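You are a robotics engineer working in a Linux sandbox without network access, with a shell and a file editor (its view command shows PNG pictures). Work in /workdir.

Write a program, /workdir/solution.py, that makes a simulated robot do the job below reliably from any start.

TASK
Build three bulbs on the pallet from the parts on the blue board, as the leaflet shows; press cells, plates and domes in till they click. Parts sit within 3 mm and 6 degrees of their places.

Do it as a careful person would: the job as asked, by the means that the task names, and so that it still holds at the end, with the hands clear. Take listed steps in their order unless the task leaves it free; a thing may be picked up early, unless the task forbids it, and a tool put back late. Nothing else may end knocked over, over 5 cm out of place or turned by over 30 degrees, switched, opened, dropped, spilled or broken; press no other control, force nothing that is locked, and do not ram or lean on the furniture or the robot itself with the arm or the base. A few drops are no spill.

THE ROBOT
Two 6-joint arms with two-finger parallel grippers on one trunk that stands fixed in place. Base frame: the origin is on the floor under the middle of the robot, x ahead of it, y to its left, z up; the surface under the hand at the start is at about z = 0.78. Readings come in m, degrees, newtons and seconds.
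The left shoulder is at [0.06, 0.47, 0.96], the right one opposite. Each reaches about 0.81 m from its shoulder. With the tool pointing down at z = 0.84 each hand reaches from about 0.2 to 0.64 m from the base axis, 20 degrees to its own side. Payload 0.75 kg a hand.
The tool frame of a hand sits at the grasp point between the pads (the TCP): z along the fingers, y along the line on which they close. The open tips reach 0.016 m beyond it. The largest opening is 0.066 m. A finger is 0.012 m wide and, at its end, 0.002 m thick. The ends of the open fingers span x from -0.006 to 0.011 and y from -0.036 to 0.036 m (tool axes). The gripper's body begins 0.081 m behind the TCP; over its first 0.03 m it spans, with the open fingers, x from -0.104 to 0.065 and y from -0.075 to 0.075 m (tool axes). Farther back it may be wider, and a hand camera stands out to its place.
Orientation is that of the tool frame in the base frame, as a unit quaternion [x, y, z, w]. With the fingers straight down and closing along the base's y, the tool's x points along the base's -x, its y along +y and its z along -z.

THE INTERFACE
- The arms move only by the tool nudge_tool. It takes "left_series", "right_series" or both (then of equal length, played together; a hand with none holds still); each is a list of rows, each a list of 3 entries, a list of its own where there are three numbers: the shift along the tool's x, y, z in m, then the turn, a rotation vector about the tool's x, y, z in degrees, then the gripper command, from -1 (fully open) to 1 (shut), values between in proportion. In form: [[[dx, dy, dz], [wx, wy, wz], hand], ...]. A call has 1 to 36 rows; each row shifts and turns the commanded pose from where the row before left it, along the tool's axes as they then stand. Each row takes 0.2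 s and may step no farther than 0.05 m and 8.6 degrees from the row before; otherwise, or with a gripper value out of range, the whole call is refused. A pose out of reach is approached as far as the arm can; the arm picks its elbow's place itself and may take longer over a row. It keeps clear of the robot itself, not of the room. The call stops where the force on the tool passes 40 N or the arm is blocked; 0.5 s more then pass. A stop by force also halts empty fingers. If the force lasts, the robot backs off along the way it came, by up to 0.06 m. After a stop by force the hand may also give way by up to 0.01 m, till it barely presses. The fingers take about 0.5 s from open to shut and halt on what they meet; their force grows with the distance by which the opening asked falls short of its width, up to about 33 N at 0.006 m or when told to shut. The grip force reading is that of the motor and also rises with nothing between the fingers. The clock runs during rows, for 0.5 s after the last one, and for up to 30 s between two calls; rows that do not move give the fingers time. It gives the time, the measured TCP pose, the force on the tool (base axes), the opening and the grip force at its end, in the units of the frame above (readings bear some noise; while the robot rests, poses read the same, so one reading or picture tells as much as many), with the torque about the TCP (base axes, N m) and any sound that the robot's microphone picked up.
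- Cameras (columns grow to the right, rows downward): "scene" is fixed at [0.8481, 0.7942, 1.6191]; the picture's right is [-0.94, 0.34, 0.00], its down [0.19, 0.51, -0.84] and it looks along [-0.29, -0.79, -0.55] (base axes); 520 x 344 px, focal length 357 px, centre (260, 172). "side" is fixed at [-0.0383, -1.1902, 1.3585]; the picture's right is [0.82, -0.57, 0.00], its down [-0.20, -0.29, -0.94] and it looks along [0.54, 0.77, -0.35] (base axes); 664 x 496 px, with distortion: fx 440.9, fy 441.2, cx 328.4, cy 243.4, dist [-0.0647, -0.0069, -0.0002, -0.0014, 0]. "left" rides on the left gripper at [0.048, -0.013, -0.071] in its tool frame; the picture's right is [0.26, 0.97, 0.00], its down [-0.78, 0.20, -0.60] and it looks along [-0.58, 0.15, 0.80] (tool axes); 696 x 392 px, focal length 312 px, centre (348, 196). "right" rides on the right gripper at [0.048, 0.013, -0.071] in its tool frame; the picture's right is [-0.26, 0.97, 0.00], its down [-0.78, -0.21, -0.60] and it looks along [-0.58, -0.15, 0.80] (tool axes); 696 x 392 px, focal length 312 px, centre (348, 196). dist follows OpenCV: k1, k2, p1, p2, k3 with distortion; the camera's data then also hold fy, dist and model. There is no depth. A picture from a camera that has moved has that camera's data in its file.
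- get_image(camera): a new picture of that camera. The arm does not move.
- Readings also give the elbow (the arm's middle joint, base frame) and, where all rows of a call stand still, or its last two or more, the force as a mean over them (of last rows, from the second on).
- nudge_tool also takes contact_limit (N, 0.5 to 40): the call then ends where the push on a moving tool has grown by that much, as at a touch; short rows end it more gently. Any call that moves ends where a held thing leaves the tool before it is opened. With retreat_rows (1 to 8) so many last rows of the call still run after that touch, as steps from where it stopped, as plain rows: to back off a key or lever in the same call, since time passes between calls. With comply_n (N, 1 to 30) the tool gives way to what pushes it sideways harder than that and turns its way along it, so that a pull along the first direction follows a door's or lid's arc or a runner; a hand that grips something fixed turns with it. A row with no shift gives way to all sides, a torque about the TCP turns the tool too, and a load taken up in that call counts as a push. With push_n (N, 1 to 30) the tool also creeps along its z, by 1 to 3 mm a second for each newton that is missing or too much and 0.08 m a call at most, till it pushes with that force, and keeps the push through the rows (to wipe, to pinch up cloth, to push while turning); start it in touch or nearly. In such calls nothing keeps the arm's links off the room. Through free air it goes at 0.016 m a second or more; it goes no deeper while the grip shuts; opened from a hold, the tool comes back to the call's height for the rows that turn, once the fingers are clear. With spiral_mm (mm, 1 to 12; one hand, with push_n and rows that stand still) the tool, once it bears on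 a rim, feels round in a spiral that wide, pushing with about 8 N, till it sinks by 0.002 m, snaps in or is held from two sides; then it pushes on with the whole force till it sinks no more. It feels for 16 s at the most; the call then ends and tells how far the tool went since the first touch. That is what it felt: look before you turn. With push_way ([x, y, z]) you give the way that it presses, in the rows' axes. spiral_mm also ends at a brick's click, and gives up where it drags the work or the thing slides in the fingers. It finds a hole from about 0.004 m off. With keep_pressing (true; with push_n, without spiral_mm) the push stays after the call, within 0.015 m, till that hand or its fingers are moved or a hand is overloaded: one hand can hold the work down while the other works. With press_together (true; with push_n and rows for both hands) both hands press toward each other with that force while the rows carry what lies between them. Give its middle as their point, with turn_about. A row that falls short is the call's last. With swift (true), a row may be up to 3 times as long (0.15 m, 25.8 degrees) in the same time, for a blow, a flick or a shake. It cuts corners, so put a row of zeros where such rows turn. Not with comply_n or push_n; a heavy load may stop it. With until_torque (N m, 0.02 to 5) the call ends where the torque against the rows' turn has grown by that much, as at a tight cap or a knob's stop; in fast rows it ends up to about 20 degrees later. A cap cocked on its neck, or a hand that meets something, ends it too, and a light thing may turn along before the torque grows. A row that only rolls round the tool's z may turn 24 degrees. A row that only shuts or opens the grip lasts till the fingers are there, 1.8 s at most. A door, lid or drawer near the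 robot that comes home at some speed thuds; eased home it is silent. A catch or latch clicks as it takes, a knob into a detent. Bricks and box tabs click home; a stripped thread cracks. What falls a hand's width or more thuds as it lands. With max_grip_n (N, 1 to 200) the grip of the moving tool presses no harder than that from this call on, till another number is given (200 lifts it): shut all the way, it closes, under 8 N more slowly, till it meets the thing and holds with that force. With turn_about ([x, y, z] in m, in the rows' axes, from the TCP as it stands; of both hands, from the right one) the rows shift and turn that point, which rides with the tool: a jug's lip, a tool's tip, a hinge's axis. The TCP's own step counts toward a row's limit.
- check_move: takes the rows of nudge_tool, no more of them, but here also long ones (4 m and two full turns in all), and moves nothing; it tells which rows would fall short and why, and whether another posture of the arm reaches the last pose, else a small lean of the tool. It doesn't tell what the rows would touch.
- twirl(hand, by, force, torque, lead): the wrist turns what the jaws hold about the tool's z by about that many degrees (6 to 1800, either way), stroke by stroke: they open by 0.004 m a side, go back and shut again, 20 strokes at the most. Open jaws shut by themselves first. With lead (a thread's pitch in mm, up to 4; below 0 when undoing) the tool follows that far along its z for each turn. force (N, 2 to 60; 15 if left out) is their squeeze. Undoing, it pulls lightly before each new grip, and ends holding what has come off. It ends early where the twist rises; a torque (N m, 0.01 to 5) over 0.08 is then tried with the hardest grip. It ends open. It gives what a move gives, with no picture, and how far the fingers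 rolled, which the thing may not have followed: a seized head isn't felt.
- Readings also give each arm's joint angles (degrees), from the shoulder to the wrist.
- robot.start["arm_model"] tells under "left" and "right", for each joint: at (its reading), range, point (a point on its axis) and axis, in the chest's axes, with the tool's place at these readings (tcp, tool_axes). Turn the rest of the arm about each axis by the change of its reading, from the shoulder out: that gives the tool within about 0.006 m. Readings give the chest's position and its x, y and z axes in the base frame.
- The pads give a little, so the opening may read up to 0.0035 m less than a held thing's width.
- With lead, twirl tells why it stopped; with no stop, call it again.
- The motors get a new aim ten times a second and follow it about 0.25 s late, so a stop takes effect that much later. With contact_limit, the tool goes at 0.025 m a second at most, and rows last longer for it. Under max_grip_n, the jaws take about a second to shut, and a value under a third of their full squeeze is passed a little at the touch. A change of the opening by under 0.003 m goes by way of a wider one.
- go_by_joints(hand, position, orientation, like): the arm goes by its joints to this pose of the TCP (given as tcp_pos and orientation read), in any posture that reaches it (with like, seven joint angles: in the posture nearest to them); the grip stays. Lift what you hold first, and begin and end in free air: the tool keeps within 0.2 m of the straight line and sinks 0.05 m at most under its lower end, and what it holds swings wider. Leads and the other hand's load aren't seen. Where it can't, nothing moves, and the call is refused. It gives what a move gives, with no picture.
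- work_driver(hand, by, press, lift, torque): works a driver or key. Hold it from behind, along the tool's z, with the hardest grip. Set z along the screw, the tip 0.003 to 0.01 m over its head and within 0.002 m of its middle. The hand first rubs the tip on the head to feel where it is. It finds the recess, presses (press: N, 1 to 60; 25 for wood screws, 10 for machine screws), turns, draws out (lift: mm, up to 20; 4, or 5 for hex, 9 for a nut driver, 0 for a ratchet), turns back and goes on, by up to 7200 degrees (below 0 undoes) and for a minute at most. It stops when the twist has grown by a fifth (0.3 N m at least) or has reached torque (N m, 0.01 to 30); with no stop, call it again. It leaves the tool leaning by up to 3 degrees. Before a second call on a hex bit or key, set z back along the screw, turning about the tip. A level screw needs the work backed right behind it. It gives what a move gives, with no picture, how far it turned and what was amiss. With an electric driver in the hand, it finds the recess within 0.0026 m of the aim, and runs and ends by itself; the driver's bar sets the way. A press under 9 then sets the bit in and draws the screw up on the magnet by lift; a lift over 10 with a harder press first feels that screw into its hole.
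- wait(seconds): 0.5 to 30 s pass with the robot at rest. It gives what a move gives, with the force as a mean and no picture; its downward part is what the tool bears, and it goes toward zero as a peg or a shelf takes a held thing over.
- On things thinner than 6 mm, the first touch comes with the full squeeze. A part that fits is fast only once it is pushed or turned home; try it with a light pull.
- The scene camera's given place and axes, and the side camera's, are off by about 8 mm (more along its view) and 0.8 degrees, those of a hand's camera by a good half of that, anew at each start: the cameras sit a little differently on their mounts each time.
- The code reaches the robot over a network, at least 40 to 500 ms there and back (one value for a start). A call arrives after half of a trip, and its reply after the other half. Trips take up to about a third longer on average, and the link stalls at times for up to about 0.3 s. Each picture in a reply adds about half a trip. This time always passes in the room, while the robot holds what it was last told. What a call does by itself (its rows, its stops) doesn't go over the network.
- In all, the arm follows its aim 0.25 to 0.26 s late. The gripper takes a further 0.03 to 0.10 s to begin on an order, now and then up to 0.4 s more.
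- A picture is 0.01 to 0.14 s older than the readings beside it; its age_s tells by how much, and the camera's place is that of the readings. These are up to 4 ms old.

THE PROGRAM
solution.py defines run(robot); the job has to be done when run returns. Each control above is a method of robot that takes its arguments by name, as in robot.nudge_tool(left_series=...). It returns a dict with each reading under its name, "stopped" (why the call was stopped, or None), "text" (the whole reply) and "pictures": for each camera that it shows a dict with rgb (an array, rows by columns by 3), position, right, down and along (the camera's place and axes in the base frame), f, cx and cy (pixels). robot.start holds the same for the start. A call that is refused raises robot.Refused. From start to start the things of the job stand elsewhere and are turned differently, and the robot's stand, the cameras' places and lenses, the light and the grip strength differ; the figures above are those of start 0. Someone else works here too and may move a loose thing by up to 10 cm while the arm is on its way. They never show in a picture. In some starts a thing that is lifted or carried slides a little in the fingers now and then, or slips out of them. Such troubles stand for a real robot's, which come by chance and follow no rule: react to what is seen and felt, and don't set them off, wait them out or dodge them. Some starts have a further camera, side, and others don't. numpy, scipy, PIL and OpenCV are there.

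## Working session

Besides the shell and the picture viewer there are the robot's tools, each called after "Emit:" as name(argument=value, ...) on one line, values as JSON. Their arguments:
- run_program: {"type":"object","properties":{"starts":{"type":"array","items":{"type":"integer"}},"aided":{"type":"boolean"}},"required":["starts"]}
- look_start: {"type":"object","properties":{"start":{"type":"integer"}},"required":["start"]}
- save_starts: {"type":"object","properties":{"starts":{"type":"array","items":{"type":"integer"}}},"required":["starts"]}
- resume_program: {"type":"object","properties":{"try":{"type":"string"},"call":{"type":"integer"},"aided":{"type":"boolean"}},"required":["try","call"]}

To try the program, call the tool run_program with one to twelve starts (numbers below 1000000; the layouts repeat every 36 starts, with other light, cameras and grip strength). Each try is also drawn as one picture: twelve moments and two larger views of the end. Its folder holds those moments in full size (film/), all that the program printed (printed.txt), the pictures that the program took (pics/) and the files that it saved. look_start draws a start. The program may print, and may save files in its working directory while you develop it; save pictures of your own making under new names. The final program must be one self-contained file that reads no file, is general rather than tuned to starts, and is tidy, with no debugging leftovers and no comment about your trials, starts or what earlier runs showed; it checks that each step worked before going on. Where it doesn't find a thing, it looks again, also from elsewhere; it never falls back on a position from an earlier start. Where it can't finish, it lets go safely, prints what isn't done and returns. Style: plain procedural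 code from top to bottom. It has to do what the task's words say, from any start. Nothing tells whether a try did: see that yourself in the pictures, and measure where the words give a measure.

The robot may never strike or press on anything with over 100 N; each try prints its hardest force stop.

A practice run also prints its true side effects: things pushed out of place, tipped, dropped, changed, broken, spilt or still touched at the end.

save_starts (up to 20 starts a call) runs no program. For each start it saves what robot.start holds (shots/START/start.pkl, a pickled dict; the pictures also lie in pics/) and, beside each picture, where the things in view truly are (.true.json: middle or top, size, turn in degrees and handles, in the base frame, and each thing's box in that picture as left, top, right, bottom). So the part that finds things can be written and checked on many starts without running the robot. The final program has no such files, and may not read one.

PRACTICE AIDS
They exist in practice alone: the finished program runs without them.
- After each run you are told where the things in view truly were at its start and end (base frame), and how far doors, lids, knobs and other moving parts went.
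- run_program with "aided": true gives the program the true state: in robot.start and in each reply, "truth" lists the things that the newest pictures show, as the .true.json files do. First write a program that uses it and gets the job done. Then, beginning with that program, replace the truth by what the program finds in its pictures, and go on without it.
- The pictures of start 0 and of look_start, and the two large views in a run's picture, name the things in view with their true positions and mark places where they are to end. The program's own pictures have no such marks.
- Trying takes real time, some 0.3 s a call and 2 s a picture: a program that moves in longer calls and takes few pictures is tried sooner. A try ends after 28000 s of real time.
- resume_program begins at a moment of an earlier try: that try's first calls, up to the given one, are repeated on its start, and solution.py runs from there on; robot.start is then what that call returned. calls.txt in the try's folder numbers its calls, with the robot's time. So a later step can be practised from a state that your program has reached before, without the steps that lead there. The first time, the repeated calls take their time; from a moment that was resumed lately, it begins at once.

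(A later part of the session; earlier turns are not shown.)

```bash
cd /workdir && ls && wc -l src/*.py dbg.py off.py bench.py && cat src/1_base.py
```

```text
__pycache__
bench.py
build.sh
cellcal.py
core.py
data.py
dbg.py
det.py
dev.py
dfit.py
exp.py
fing.py
fing2.py
fits.pkl
fx.npy
fx2.npy
geo.py
kin.pkl
kin.py
kin2.py
lg
lm.py
lm2.pkl
lm2.py
lmx.npy
mont.py
off.py
pics
pl.py
plot.py
rect.py
runs
shots
solution.py
src
start0
t.py
t1.py
tab.py
v
  359 src/1_base.py
  303 src/2_cam.py
  356 src/3_parts.py
  215 src/4_plan.py
  174 src/5_go.py
  191 src/6_do.py
   36 src/7_run.py
  137 dbg.py
   35 off.py
   34 bench.py
 1840 total
"""Build three bulbs on the pallet: housings, then cells, then plates, then domes.

All places are in the board's frame: the origin lies on the floor under the middle of the blue
board, x points away from the robot, y along the board and z up. Poses are 4 x 4 matrices,
lengths are metres and angles are degrees.
"""
import cv2
import numpy as np
from scipy import ndimage
from scipy.optimize import linear_sum_assignment
from scipy.spatial.transform import Rotation

UP = np.array([0.0, 0.0, 1.0])
HANDS = ("left", "right")

# The board and what is fixed on it.
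MAT_Z, BOARD_Z = 0.780, 0.788
BOARD_HALF = (0.12, 0.38)
PALLET_X, PALLET_HALF, PALLET_Z = 0.058, (0.038, 0.135), 0.7996
SOCKETS = [np.array([PALLET_X, y, 0.844]) for y in (0.095, 0.0, -0.095)]
SOCKET_RADII = (0.0258, 0.0212)
PEGS = [(0.062, 0.210), (0.062, 0.322), (-0.055, 0.285)]
CELL_RINGS = [(-0.07, 0.055), (-0.07, 0.115), (-0.07, 0.175)]
PLATE_PADS = [(-0.07, -0.035), (-0.07, -0.130), (-0.07, -0.225)]
DOME_PADS = [(0.062, -0.210), (0.062, -0.322), (-0.055, -0.328)]
HOLDERS = [(xy, radius, top) for places, radius, top in (
    (PEGS, 0.0091, 0.8105), (CELL_RINGS, 0.014, 0.8057), (PLATE_PADS, 0.02, 0.797),
    (DOME_PADS, 0.033, 0.795)) for xy in places]

# The arm, and a finger in the tool's frame with y counted from half the opening.
UPPER_ARM, FOREARM, WRIST_TO_TCP = 0.3058, 0.2999, 0.1999
JOINT_STIFFNESS = np.array([43, 265, 227, 10, 37, 10.4])
FULL_OPENING = 0.066
FINGERTIP = np.array([0.0043, 0.0, 0.0155])
FINGER_EDGES = np.array([[(7.59, 0.05, 15.59), (-1.2, -0.14, 15.17)],
                         [(-1.18, 0.1, 13.5), (-17.01, 4.51, -30.0)],
                         [(18.33, 21.9, -30.0), (9.57, 3.02, 13.5)]]) / 1000
FINGER_WEDGE = np.array([(9.2, 0, 15.6), (9.2, 2.1, 15.6), (-0.6, 0, 15.2), (-0.6, 2.1, 15.2),
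                         (22.4, 6.6, -50), (22.4, 30.6, -50), (-24.3, 6.6, -50),
                         (-24.3, 30, -50)]) / 1000
FINGER_ROOT = np.array([(x, y, z) for x, z in ((19, -36), (27, -45), (29, -52), (26, -59), (0, -59))
                        for y in (6, 31)]) / 1000


# ---------------------------------------------------------------- geometry

def unit(v):
    v = np.asarray(v, float)
    return v / (np.linalg.norm(v, axis=-1, keepdims=True) + 1e-12)


def cross(a, b):
    return np.array([a[1] * b[2] - a[2] * b[1], a[2] * b[0] - a[0] * b[2], a[0] * b[1] - a[1] * b[0]])


def turn(vector):
    """The rotation matrix of a rotation vector."""
    return cv2.Rodrigues(np.radians(np.asarray(vector, float)))[0]


def turn_vector(rotation):
    return Rotation.from_matrix(rotation).as_rotvec(degrees=True)


def angle_between(a, b):
    return float(np.degrees(np.arctan2(np.linalg.norm(cross(a, b)), np.dot(a, b))))


def angle_about(a, b, axis):
    return float(np.degrees(np.arctan2(cross(a, b) @ axis, np.dot(a, b))))


def turn_onto(a, b):
    """The least rotation that takes direction a to direction b."""
    return turn(unit(cross(a, b)) * angle_between(a, b))


def pose(place=(0, 0, 0), rotation=None):
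    result = np.eye(4)
    result[:3, 3] = place
    if rotation is not None:
        result[:3, :3] = rotation
    return result


def inverse(frame):
    return pose(-frame[:3, :3].T @ frame[:3, 3], frame[:3, :3].T)


def apply(frame, points):
    return np.asarray(points) @ frame[:3, :3].T + frame[:3, 3]


def shifted(frame, by):
    return pose(frame[:3, 3] + by, frame[:3, :3])


def nudged(frame, step):
    """The pose after a step of six numbers: a shift and a turn about its own origin."""
    return pose(frame[:3, 3] + step[:3], turn(step[3:6]) @ frame[:3, :3])


def step_between(a, b):
    return np.r_[b[:3, 3] - a[:3, 3], turn_vector(b[:3, :3] @ a[:3, :3].T)]


def turned_about(point, vector):
    rotation = turn(vector)
    return pose(point - rotation @ point, rotation)


def pointing(yaw, lean=0.0, roll=0.0):
    """Tool axes: the camera faces towards yaw, and the fingers lean that way from straight down."""
    return turn([0, 0, yaw]) @ turn([0, -lean, 0]) @ turn([roll, 0, 0]) @ np.diag([-1.0, 1.0, -1.0])


def spokes(count):
    angles = np.arange(count) * 2 * np.pi / count
    return np.stack([np.cos(angles), np.sin(angles), 0 * angles], -1)


def circle(centre, radius, count):
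    return np.asarray(centre) + radius * spokes(count)


# ---------------------------------------------------------------- the arms

# What the motors' readings miss: six joint offsets, the shoulder's place and tilt, and the
# tool's place and turn. These are the sizes to be expected of them.
ERROR_SIZES = np.array([3, 1, 1, 2.5, 2.5, 2.5] + [0.04, 0.04, 0.003, 0.4, 0.4]
                       + [0.002] * 3 + [0.4] * 3)


def read_pose(reply, hand):
    return pose(reply[hand + "_tcp_pos"], Rotation.from_quat(reply[hand + "_orientation"]).as_matrix())


def linkage(arm, read):
    """The joints' axes and a point on each, for a tool pose as the motors read it."""
    shoulder, along = arm["shoulder"], read[:3, 2]
    wrist = read[:3, 3] - WRIST_TO_TCP * along
    span = wrist - shoulder
    length = np.linalg.norm(span)
    out = unit([span[0], span[1], 0.0])
    side = cross(UP, out)
    cosine = (UPPER_ARM ** 2 + length ** 2 - FOREARM ** 2) / (2 * UPPER_ARM * length)
    rise = np.arcsin(span[2] / length) + np.arccos(min(cosine, 1.0))
    elbow = shoulder + UPPER_ARM * (np.cos(rise) * out + np.sin(rise) * UP)
    fore = unit(wrist - elbow)
    return [UP, side, side, fore, unit(cross(fore, along)), along], [shoulder, shoulder, elbow] + [wrist] * 3


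def true_pose(arm, read, errors=None):
    """Where the tool truly is, in the board's frame, when the motors read this pose."""
    errors = arm["errors"] if errors is None else errors
    result = arm["base"] @ pose(errors[6:9]) @ turned_about(arm["shoulder"], [*errors[9:11], 0])
    for axis, point, offset in zip(*linkage(arm, read), errors):
        result = result @ turned_about(point, axis * offset)
    return result @ read @ pose(errors[11:14], turn(errors[14:17]))


def pose_to_read(arm, target):
    """The reading at which the tool is truly at the target."""
    read = inverse(arm["base"]) @ target
    for _ in range(4):
        read = read @ inverse(true_pose(arm, read)) @ target
    return read


def wrist_state(arm, read):
    """The wrist's place from the shoulder, and its twist, bend and roll."""
    (_, side, _, fore, bend, along), points = linkage(arm, read)
    return np.r_[points[3] - points[0], angle_about(side, bend, fore), angle_between(fore, along),
                 angle_about(bend, read[:3, 1], along)]


def tool_axes(arm, state):
    """The tool's axes, as the motors read them, in a state of the wrist."""
    (_, side, _, fore, _, _), _ = linkage(arm, pose(arm["shoulder"] + state[:3] + WRIST_TO_TCP * UP))
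    bend = turn(fore * state[3]) @ side
    along = turn(bend * state[4]) @ fore
    across = turn(along * state[5]) @ bend
    return np.c_[cross(across, along), across, along]


def posture(arm, target):
    """Shoulder-to-wrist distance and the three wrist angles at a pose of the tool."""
    state = wrist_state(arm, inverse(arm["base"]) @ shifted(target, -arm["base"][:3, :3] @ arm["errors"][6:9]))
    return np.linalg.norm(state[:3]), *state[3:]


def reachable(arm, target, stretch=0.588):
    length, twist, bend, roll = posture(arm, target)
    return 0.16 < length < stretch and abs(twist) < 120 and 12 < bend < 121 and abs(roll) < 165


def outward(arm, place):
    """The direction, as a yaw, in which the arm reaches out to a place."""
    way = np.asarray(place)[:2] - apply(arm["base"], arm["shoulder"])[:2]
    return float(np.degrees(np.arctan2(way[1], way[0])))


def tool_pose(job, hand):
    return true_pose(job[hand], read_pose(job["reply"], hand))


def opening(job, hand):
    return job["reply"][hand + "_opening"]


def grip_for(width):
    return float(np.clip(1 - 2 * width / FULL_OPENING, -1, 1))


def jacobian(arm, read):
    """The tool's shift and turn for a degree of each joint."""
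    return np.array([np.r_[np.radians(cross(axis, read[:3, 3] - point)), axis]
                     for axis, point in zip(*linkage(arm, read))]).T


def jacobian_at(arm, read, point):
    """The same for a point of the tool."""
    matrix = jacobian(arm, read)
    return matrix + np.r_[np.cross(np.radians(matrix[3:].T), read[:3, :3] @ point).T, np.zeros((3, 6))]


def play(arm, read):
    """How far each joint's command may go to either side before friction lets the joint follow."""
    reach = np.linalg.norm((read[:3, 3] - WRIST_TO_TCP * read[:3, 2] - arm["shoulder"])[:2])
    return np.array([0.3, 1.5 * reach, 0.33, 0.0, 0.0, 0.1])


def joint_step(arm, start, end):
    matrix = jacobian(arm, start) * np.array([200] * 3 + [1] * 3)[:, None]
    wanted = step_between(start, end) * np.array([200] * 3 + [1] * 3)
    return np.linalg.solve(matrix.T @ matrix + 1e-4 * np.eye(6), matrix.T @ wanted)


def listen(job, reply):
    """Keep count of the clicks: a snap is a part going home, a pop is one coming loose again."""
    heard = str(reply.get("heard"))
    job["clicks"] += heard.count("snap") - heard.count("pop")
    return reply


def send(job, hand, rows, **options):
    """Play rows on one hand, and keep track of the pose that it is commanded to."""
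    arm = job[hand]
    reply = job["reply"] = listen(job, job["robot"].nudge_tool(**{hand + "_series": rows}, **options))
    for shift, vector, _ in rows:
        arm["aim"] = arm["aim"] @ pose(shift, turn(vector))
    arm["grip"] = rows[-1][2]
    read = read_pose(reply, hand)
    lag = step_between(read, arm["aim"])
    if reply["stopped"] or "push_n" in options or np.linalg.norm(lag[:3]) > 0.04 or np.linalg.norm(lag[3:]) > 8:
        arm["aim"] = read
    return reply


def row_between(start, end, grip):
    step = step_between(start, end)
    return [(start[:3, :3].T @ step[:3]).tolist(), (start[:3, :3].T @ step[3:]).tolist(), grip]


def line(start, end, pace):
    """Poses along a straight line, the start left out."""
    step = step_between(start, end)
    count = int(max(np.linalg.norm(step[:3]) / pace, np.linalg.norm(step[3:]) / min(7.5, 400 * pace))) + 1
    return [nudged(start, step * (k + 1) / count) for k in range(count)]


def still_rows(count, grip):
    return [[[0, 0, 0], [0, 0, 0], grip] for _ in range(count)]


def rows_along(arm, read, path):
    """Rows that take the tool through these readings: the command leads by what friction holds back."""
    rows, aim = [], arm["aim"]
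    for place in path:
        limit = play(arm, place)
        arm["slack"] = np.clip(arm["slack"] + [4, 6, 2, 0, 0, 2] * joint_step(arm, read, place), -limit, limit)
        for command in line(aim, nudged(place, jacobian(arm, place) @ (arm["bias"] + arm["slack"])), 0.048):
            rows.append(row_between(aim, command, arm["grip"]))
            aim = command
        read = place
    return rows


def follow(job, hand, path, free=True):
    """Play a path of readings. In free air, learn from where it ends. False if the arm was stopped."""
    arm = job[hand]
    rows = rows_along(arm, read_pose(job["reply"], hand), path) + still_rows(1, arm["grip"])
    for k in range(0, len(rows), 36):
        if send(job, hand, rows[k:k + 36])["stopped"]:
            return False
    if free:
        arm["bias"] = np.clip(joint_step(arm, read_pose(job["reply"], hand), arm["aim"]) - arm["slack"], -2.5, 2.5)
    return True


def move(job, hand, *targets, pace):
    """Go through the poses in straight lines. False if the arm was stopped on the way."""
    path = [read_pose(job["reply"], hand)]
    for target in targets:
        path += line(path[-1], pose_to_read(job[hand], target), pace)
    return follow(job, hand, path[1:])


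def miss_at(job, hand, target, point):
    """What a point of the tool still lacks to its place at the target, and what the tool lacks in turn."""
    tool = tool_pose(job, hand)
    return np.r_[apply(target, point) - apply(tool, point), step_between(tool, target)[3:]]


def advance(job, hand, target, point, way, distance, free=True):
    """Go some distance along a way, and meanwhile bring a point of the tool onto the way's line
    through its place at the target. The wrist, which runs freely, does most of that."""
    arm = job[hand]
    read = read_pose(job["reply"], hand)
    to_read = read[:3, :3] @ tool_pose(job, hand)[:3, :3].T
    miss = miss_at(job, hand, target, point)
    aside = miss[:3] - way * (way @ miss[:3])
    gain = 0.9 if np.linalg.norm(aside) > 0.005 else 0.65
    weights = 1 / np.array([0.0001] * 3 + [0.4] * 3)
    joints = np.linalg.lstsq(np.r_[jacobian_at(arm, read, point) * weights[:, None], np.diag(play(arm, read) / 0.07)],
                             np.r_[gain * np.r_[to_read @ aside, to_read @ miss[3:]] * weights, np.zeros(6)],
                             rcond=None)[0]
    end = shifted(nudged(read, jacobian(arm, read) @ joints), to_read @ way * distance)
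    return follow(job, hand, line(read, end, max(0.004, abs(distance) / 6)), free)


def settle(job, hand, target, point, way, within, tries, free=True):
    """Bring a point of the tool to its place along a way: within so much aside, and so much along.
    False if the arm is stopped or something holds it up."""
    stalls, before = 0, np.inf
    for _ in range(tries):
        miss = miss_at(job, hand, target, point)
        along = way @ miss[:3]
        there = abs(along) < within[1]
        if there and np.linalg.norm(miss[:3] - along * way) < within[0] and np.linalg.norm(miss[3:]) < 1.8:
            break
        stalls, before = (stalls + 1 if along > max(0.003, before - 0.001) else 0), along
        distance = 0.0 if there else max(np.clip(0.8 * along, -0.012, 0.012), along - 0.018)
        if stalls > 1 or not advance(job, hand, target, point, way, distance, free):
            return False
    return True


def bear_down(job, hand, target, point, force):
    """Press a point of the tool straight down, over its place at the target, with about this force.
    The command leads each joint by as much as the joint gives, so that the tool does not slide off."""
    arm, read = job[hand], read_pose(job["reply"], hand)
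    level = pose_to_read(arm, shifted(target, -UP * miss_at(job, hand, target, point)[2]))
    torques = np.degrees(jacobian_at(arm, read, point)[:3].T @ (-force * UP))
    return follow(job, hand, [nudged(level, jacobian(arm, read) @ np.degrees(torques / JOINT_STIFFNESS))] * 2, False)


def set_grip(job, hand, grip, **options):
    return send(job, hand, still_rows(3, grip), **options)
```

```bash
cd /workdir && cat src/2_cam.py
```

```text
# ---------------------------------------------------------------- pictures and edges

def picture_pose(picture):
    u, _, v = np.linalg.svd(np.array([picture["right"], picture["down"], picture["along"]]).T)
    return pose(picture["position"], u @ v)


def make_view(picture, frame):
    return {"rgb": picture["rgb"], "frame": frame, "f": picture["f"],
            "centre": np.array([picture["cx"], picture["cy"]]) - 0.5}


def project(view, points, frame=None):
    frame = view["frame"] if frame is None else frame
    local = (np.asarray(points) - frame[:3, 3]) @ frame[:3, :3]
    pixels = local[..., :2] / np.maximum(local[..., 2:], 1e-3) * view["f"] + view["centre"]
    return np.clip(pixels, -9000, 9000)


def sample(image, pixels):
    """Values of an image at an array of pixels; zero outside it."""
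    flat = np.ascontiguousarray(pixels, np.float32).reshape(-1, 2)
    width = 4096 if len(flat) > 4096 else max(len(flat), 1)
    grid = np.resize(flat, (max(-(-len(flat) // width), 1), width, 2))
    values = cv2.remap(image, grid, None, cv2.INTER_LINEAR).reshape((-1,) + image.shape[2:])
    return values[:len(flat)].reshape(pixels.shape[:-1] + image.shape[2:])


def smooth(view, sigma=0.7):
    return cv2.GaussianBlur(view["rgb"].astype(np.float32), (0, 0), sigma)


def fill_hull(mask, pixels, value=1):
    cv2.fillConvexPoly(mask, cv2.convexHull(np.round(pixels).astype(np.int32)), value)


def free_of_fingers(view, mount, width):
    """The mask of the pixels that the fingers leave free."""
    hidden = np.zeros(view["rgb"].shape[:2], np.uint8)
    for side in (-1, 1):
        for shape in (FINGER_WEDGE, FINGER_ROOT):
            fill_hull(hidden, project(view, (shape + [0, width / 2, 0]) * [1, side, 1], mount))
    hidden[[0, -1]] = hidden[:, [0, -1]] = 1
    return 1 - cv2.dilate(hidden, np.ones((5, 5), np.uint8))


def image_normals(view, points, tangents, outwards, frame=None):
    """Pixels of points on an edge, and there the edge's normal towards its outer side."""
    pixels = project(view, points, frame)
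    along = unit(project(view, points + 1e-4 * tangents, frame) - pixels)
    normals = np.stack([-along[:, 1], along[:, 0]], -1)
    facing = ((project(view, points + 1e-4 * outwards, frame) - pixels) * normals).sum(1)
    return pixels, normals * np.where(facing < 0, -1, 1)[:, None]


def seek_edges(image, free, pixels, normals, reach, least, channel=None):
    """Along each normal, the steepest fall of the image within reach: its pixel, and if it counts."""
    offsets = np.arange(-reach - 1.5, reach + 1.51, 0.5)
    line = pixels[:, None] + offsets[None, :, None] * normals[:, None]
    index = np.arange(len(pixels))
    profile = sample(image, line)
    if channel is not None:
        profile = profile[index, :, channel]
    fall = profile[:, :-4] - profile[:, 4:]
    seen = sample(free, line) > 0
    fall = fall * (seen[:, :-4] & seen[:, 4:])
    best = np.argmax(fall[:, 1:-1], 1) + 1
    before, peak, after = fall[index, best - 1], fall[index, best], fall[index, best + 1]
    found = (peak > least) & (peak >= before) & (peak >= after) & (np.minimum(before, after) > 0)
    offset = offsets[best + 2] + 0.25 * (before - after) / np.minimum(before - 2 * peak + after, -1e-6)
    return pixels + normals * np.where(found, offset, 0)[:, None], found


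def slopes(function, sizes):
    """A function's value at zero and its Jacobian there."""
    value = function(np.zeros(len(sizes)))
    steps = np.diag(np.asarray(sizes) * 1e-3)
    return value, np.array([(function(step) - value) / step.sum() for step in steps]).T


def trust(misses, reach):
    return 1 / (1 + (4 * misses / reach) ** 2) ** 2


def random_search(score, sizes, rounds):
    """The best of ever narrower clouds of guesses."""
    random = np.random.default_rng(0)
    best = np.zeros(len(sizes))
    top = score(best)
    for scale, count in rounds:
        for guess in best + random.normal(size=(count, len(sizes))) * sizes * scale:
            value = score(guess)
            if value > top:
                best, top = guess, value
    return best


# ---------------------------------------------------------------- finding the board

def blueness(view):
    rgb = smooth(view, 1.2)
    return (rgb[..., 2] - rgb[..., 0]) / (rgb[..., 2] + rgb[..., 0] + 20)


def on_board(points, margin=0.0):
    return (abs(points[..., 0]) < BOARD_HALF[0] + margin) & (abs(points[..., 1]) < BOARD_HALF[1] + margin)


def find_board(views):
    """The board's rough pose in the robot's frame, and how well it stands out as a blue oblong."""
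    cell = 0.005
    xs, ys = np.arange(-0.1, 1.0, cell), np.arange(-1.0, 1.0, cell)
    grid = np.stack([*np.meshgrid(xs, ys, indexing="ij"), np.full((len(xs), len(ys)), BOARD_Z)], -1)
    votes, seen = np.zeros(grid.shape[:2], np.float32), np.zeros(grid.shape[:2], np.float32)
    for view in views:
        pixels = project(view, grid)
        free = view.get("free", np.ones(view["rgb"].shape[:2], np.uint8))
        votes += sample(((blueness(view) > 0.15) * free).astype(np.float32), pixels)
        seen += sample(free, pixels)
    blue = np.minimum(1.5 * votes / np.maximum(seen, 1), 1)
    span = np.arange(-92, 93) * cell
    patch = np.stack([*np.meshgrid(span, span, indexing="ij"), np.zeros((len(span),) * 2)], -1)
    best = (-1.0, None)
    for yaw in sorted(np.arange(-20, 21, 2.0), key=abs):
        local = patch @ turn([0, 0, yaw])
        inside = on_board(local) & ~(abs(local[..., :2] - [PALLET_X, 0]) < PALLET_HALF).all(-1)
        around = on_board(local, 0.05) & ~on_board(local)
        kernel = (inside / inside.sum() - around / around.sum()).astype(np.float32)
        match = cv2.filter2D(blue, -1, kernel, borderType=cv2.BORDER_CONSTANT)
        i, j = np.unravel_index(np.argmax(match), match.shape)
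        if match[i, j] > best[0] + 0.005:
            best = (match[i, j], pose([xs[i], ys[j], 0], turn([0, 0, yaw])))
    return best[1], best[0]


# ---------------------------------------------------------------- calibration

def finger_edges(view, mount, width):
    points, tangents, outwards = [], [], []
    for side in (-1, 1):
        mirror = np.array([1, side, 1])
        for (start, end), count, out in zip(FINGER_EDGES, (10, 30, 30), ([0, 0, 1], [-1, 0, 0], [1, 1, 1])):
            points.append((np.linspace(start, end, count + 4)[2:-2] + [0, width / 2, 0]) * mirror)
            tangents.append(np.tile((end - start) * mirror, (count, 1)))
            outwards.append(np.tile(out * mirror, (count, 1)))
    points = np.vstack(points)
    return (points,) + image_normals(view, points, unit(np.vstack(tangents)), np.vstack(outwards), mount)


def calibrate_mount(arm, views):
    """Find how the camera sits on the hand, from the outlines of the fingers."""
    sizes = np.array([0.004] * 3 + [0.4] * 3)
    bright = [smooth(view).max(2) for view in views]
    backdrop = np.max([b for b, view in zip(bright, views) if view["width"] > FULL_OPENING - 0.001], 0)
    backdrop = cv2.GaussianBlur(np.clip(backdrop, 50, 130), (0, 0), 2)
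    points, _, normals = finger_edges(views[0], arm["read_mount"], FULL_OPENING)

    def contrast(shift):
        pixels = project(views[0], points, shifted(arm["read_mount"], shift))
        return (sample(backdrop, pixels + 3 * normals) - sample(backdrop, pixels - 3 * normals)).sum()

    error = np.r_[random_search(contrast, sizes[:3], ((1.2, 2500), (0.4, 400), (0.15, 200))), 0, 0, 0]
    whole = np.ones(backdrop.shape, np.uint8)
    for reach in (8, 6, 4, 3, 2, 2):
        mount = nudged(arm["read_mount"], error)
        normal, pull = np.diag(1 / sizes ** 2), -error / sizes ** 2
        for view, image in zip(views, bright):
            spots, pixels, ways = finger_edges(view, mount, view["width"])
            edges, found = seek_edges(-image, whole, pixels, ways, reach, 20)
            misses, jacobian = slopes(
                lambda step: ((project(view, spots, nudged(mount, step)) - edges) * ways).sum(1), sizes)
            weights = found * trust(misses, reach)
            normal += jacobian.T @ (weights[:, None] * jacobian)
            pull -= jacobian.T @ (weights * misses)
        error = error + np.linalg.solve(normal, pull)
    arm["mount"] = nudged(arm["read_mount"], error)


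def oblong_edge(centre, half, channel):
    """Landmarks round an oblong: rows of a point, its outward direction and the channel that shows it."""
    rows = []
    for out in spokes(4).round():
        side = cross(UP, out) * [*half, 0] * 0.95
        shares = np.linspace(-1, 1, int(np.linalg.norm(side) / 0.0035))
        rows += [np.r_[centre + out * [*half, 0] + share * side, out, channel] for share in shares]
    return rows


def round_edge(centre, radius, sense):
    return [np.r_[centre + radius * out, sense * out, 1] for out in spokes(int(8 + 800 * radius))]


BOARD_MARKS = np.vstack([oblong_edge(BOARD_Z * UP, BOARD_HALF, 0)]
                        + [round_edge((*xy, top), radius, 1) for xy, radius, top in HOLDERS])
PALLET_MARKS = np.vstack([oblong_edge((PALLET_X, 0, PALLET_Z), PALLET_HALF, 1)]
                         + [round_edge(socket, radius, sense) for socket in SOCKETS
                            for radius, sense in zip(SOCKET_RADII, (1, -1))])


def pallet_marks(pallet):
    return np.c_[apply(pallet, PALLET_MARKS[:, :3]), PALLET_MARKS[:, 3:6] @ pallet[:3, :3].T, PALLET_MARKS[:, 6]]


def camera_pose(arm, view, errors=None):
    return true_pose(arm, view["read"], errors) @ arm["mount"]


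def camera_slopes(arm, view):
    """How the camera's pose changes with the arm's errors."""
    frame = camera_pose(arm, view)
    return slopes(lambda step: step_between(frame, camera_pose(arm, view, arm["errors"] + step)), ERROR_SIZES)[1]


def landmark_image(view, rough):
    """Channel 0 falls outwards at the board's edge, and channel 1 at a fixture's rim."""
    rgb = smooth(view)
    if not rough:
        return np.dstack([rgb[..., 2] - rgb[..., 0], rgb[..., 0]])
    blue = blueness(view) > 0.12
    dark = ~blue & (rgb.max(2) < 120)
    return np.dstack([cv2.GaussianBlur(10.0 * blue - 10.0 * dark, (0, 0), 0.6), 0 * blue]).astype(np.float32)


def landmark_misses(view, marks, reach):
    """For each landmark in a picture: by how many pixels it misses an edge, whether there is one,
    and how the miss grows as the camera shifts and turns."""
    frame, clear = view["frame"], view.get("clear", view["free"])
    pixels, normals = image_normals(view, marks[:, :3], np.cross(UP, marks[:, 3:6]), marks[:, 3:6])
    seen = (sample(clear, pixels) > 0) & ((marks[:, :3] - frame[:3, 3]) @ frame[:3, 2] > 0.03)
    if not seen.any():
        return np.zeros(0), np.zeros(0, bool), np.zeros((0, 6))
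    marks, pixels, normals = marks[seen], pixels[seen], normals[seen]
    image = landmark_image(view, rough=reach > 10)
    edges, found = seek_edges(image, clear, pixels, normals, reach, 12, marks[:, 6].astype(int))
    misses, jacobian = slopes(
        lambda step: ((project(view, marks[:, :3], nudged(frame, step)) - edges) * normals).sum(1), [0.01] * 3 + [1] * 3)
    return misses, found, jacobian


def landmark_evidence(arm, view, marks, reach):
    """What one picture's landmarks say about the arm's errors, as normal equations."""
    view["frame"] = camera_pose(arm, view)
    misses, found, jacobian = landmark_misses(view, marks, reach)
    weights = found * trust(misses, reach) / max(1.0, reach / 6) ** 2
    normal = jacobian.T @ (weights[:, None] * jacobian)
    damping = np.linalg.inv(np.eye(6) + normal @ np.diag([0.0002 ** 2] * 3 + [0.04 ** 2] * 3))
    chain = camera_slopes(arm, view)
    information = chain.T @ damping @ normal @ chain
    pull = information @ arm["errors"] - chain.T @ damping @ jacobian.T @ (weights * misses)
    return information, pull, int((found & (abs(misses) < 0.8)).sum()), len(misses)


def learn_errors(arm, views, marks, reaches):
    """Fold the landmarks of these pictures into the arm's errors. Gives how many fit, of how many."""
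    known = arm["information"] @ arm["errors"]
    for reach in reaches:
        information, pull, fitting, seen = [sum(column) for column in
                                            zip(*[landmark_evidence(arm, view, marks, reach) for view in views])]
        arm["errors"] = np.linalg.solve(arm["information"] + information, known + pull)
    arm["information"] = arm["information"] + information
    for view in views:
        view["frame"] = camera_pose(arm, view)
    return fitting, seen


def allow_drift(arm, shift, yaw):
    """Allow for the board having shifted and turned by about so much."""
    doubt = np.zeros(len(ERROR_SIZES))
    doubt[[0, 6, 7]] = yaw, shift, shift
    arm["information"] = np.linalg.inv(np.linalg.inv(arm["information"]) + np.diag(doubt ** 2))


def snapshot(job, hand):
    arm = job[hand]
    picture = listen(job, job["robot"].get_image(camera=hand))["pictures"][hand]
    view = make_view(picture, None)
    view.update(hand=hand, width=opening(job, hand), read=picture_pose(picture) @ inverse(arm["read_mount"]))
    view.update(frame=camera_pose(arm, view), free=free_of_fingers(view, arm["mount"], view["width"]))
    return view


def calibrate(arm, views):
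    """Learn the camera's mount and the arm's errors from scratch. True if the landmarks fit."""
    calibrate_mount(arm, views)
    for view in views:
        view["free"] = free_of_fingers(view, arm["mount"], view["width"])
    random = np.random.default_rng(0)
    marks = np.r_[BOARD_MARKS, PALLET_MARKS]
    for attempt in range(12):
        arm.update(information=np.diag(1 / ERROR_SIZES ** 2),
                   errors=0.6 * min(attempt, 1) * random.normal(size=len(ERROR_SIZES)) * ERROR_SIZES)
        fitting, seen = learn_errors(arm, views, marks, (110, 80, 60, 40, 25, 15, 8, 6, 4, 3, 2, 2))
        if fitting > 0.5 * seen:
            return True
    return False


def new_arm(start, hand):
    read = read_pose(start, hand)
    mount = inverse(read) @ picture_pose(start["pictures"][hand])
    return {"shoulder": np.array(start["chest position"]) + start["arm_model"][hand]["point"][1],
            "base": np.eye(4), "errors": np.zeros(len(ERROR_SIZES)), "aim": read, "grip": -1.0,
            "slack": np.zeros(6), "bias": np.zeros(6), "read_mount": mount, "mount": mount, "held": None}
```

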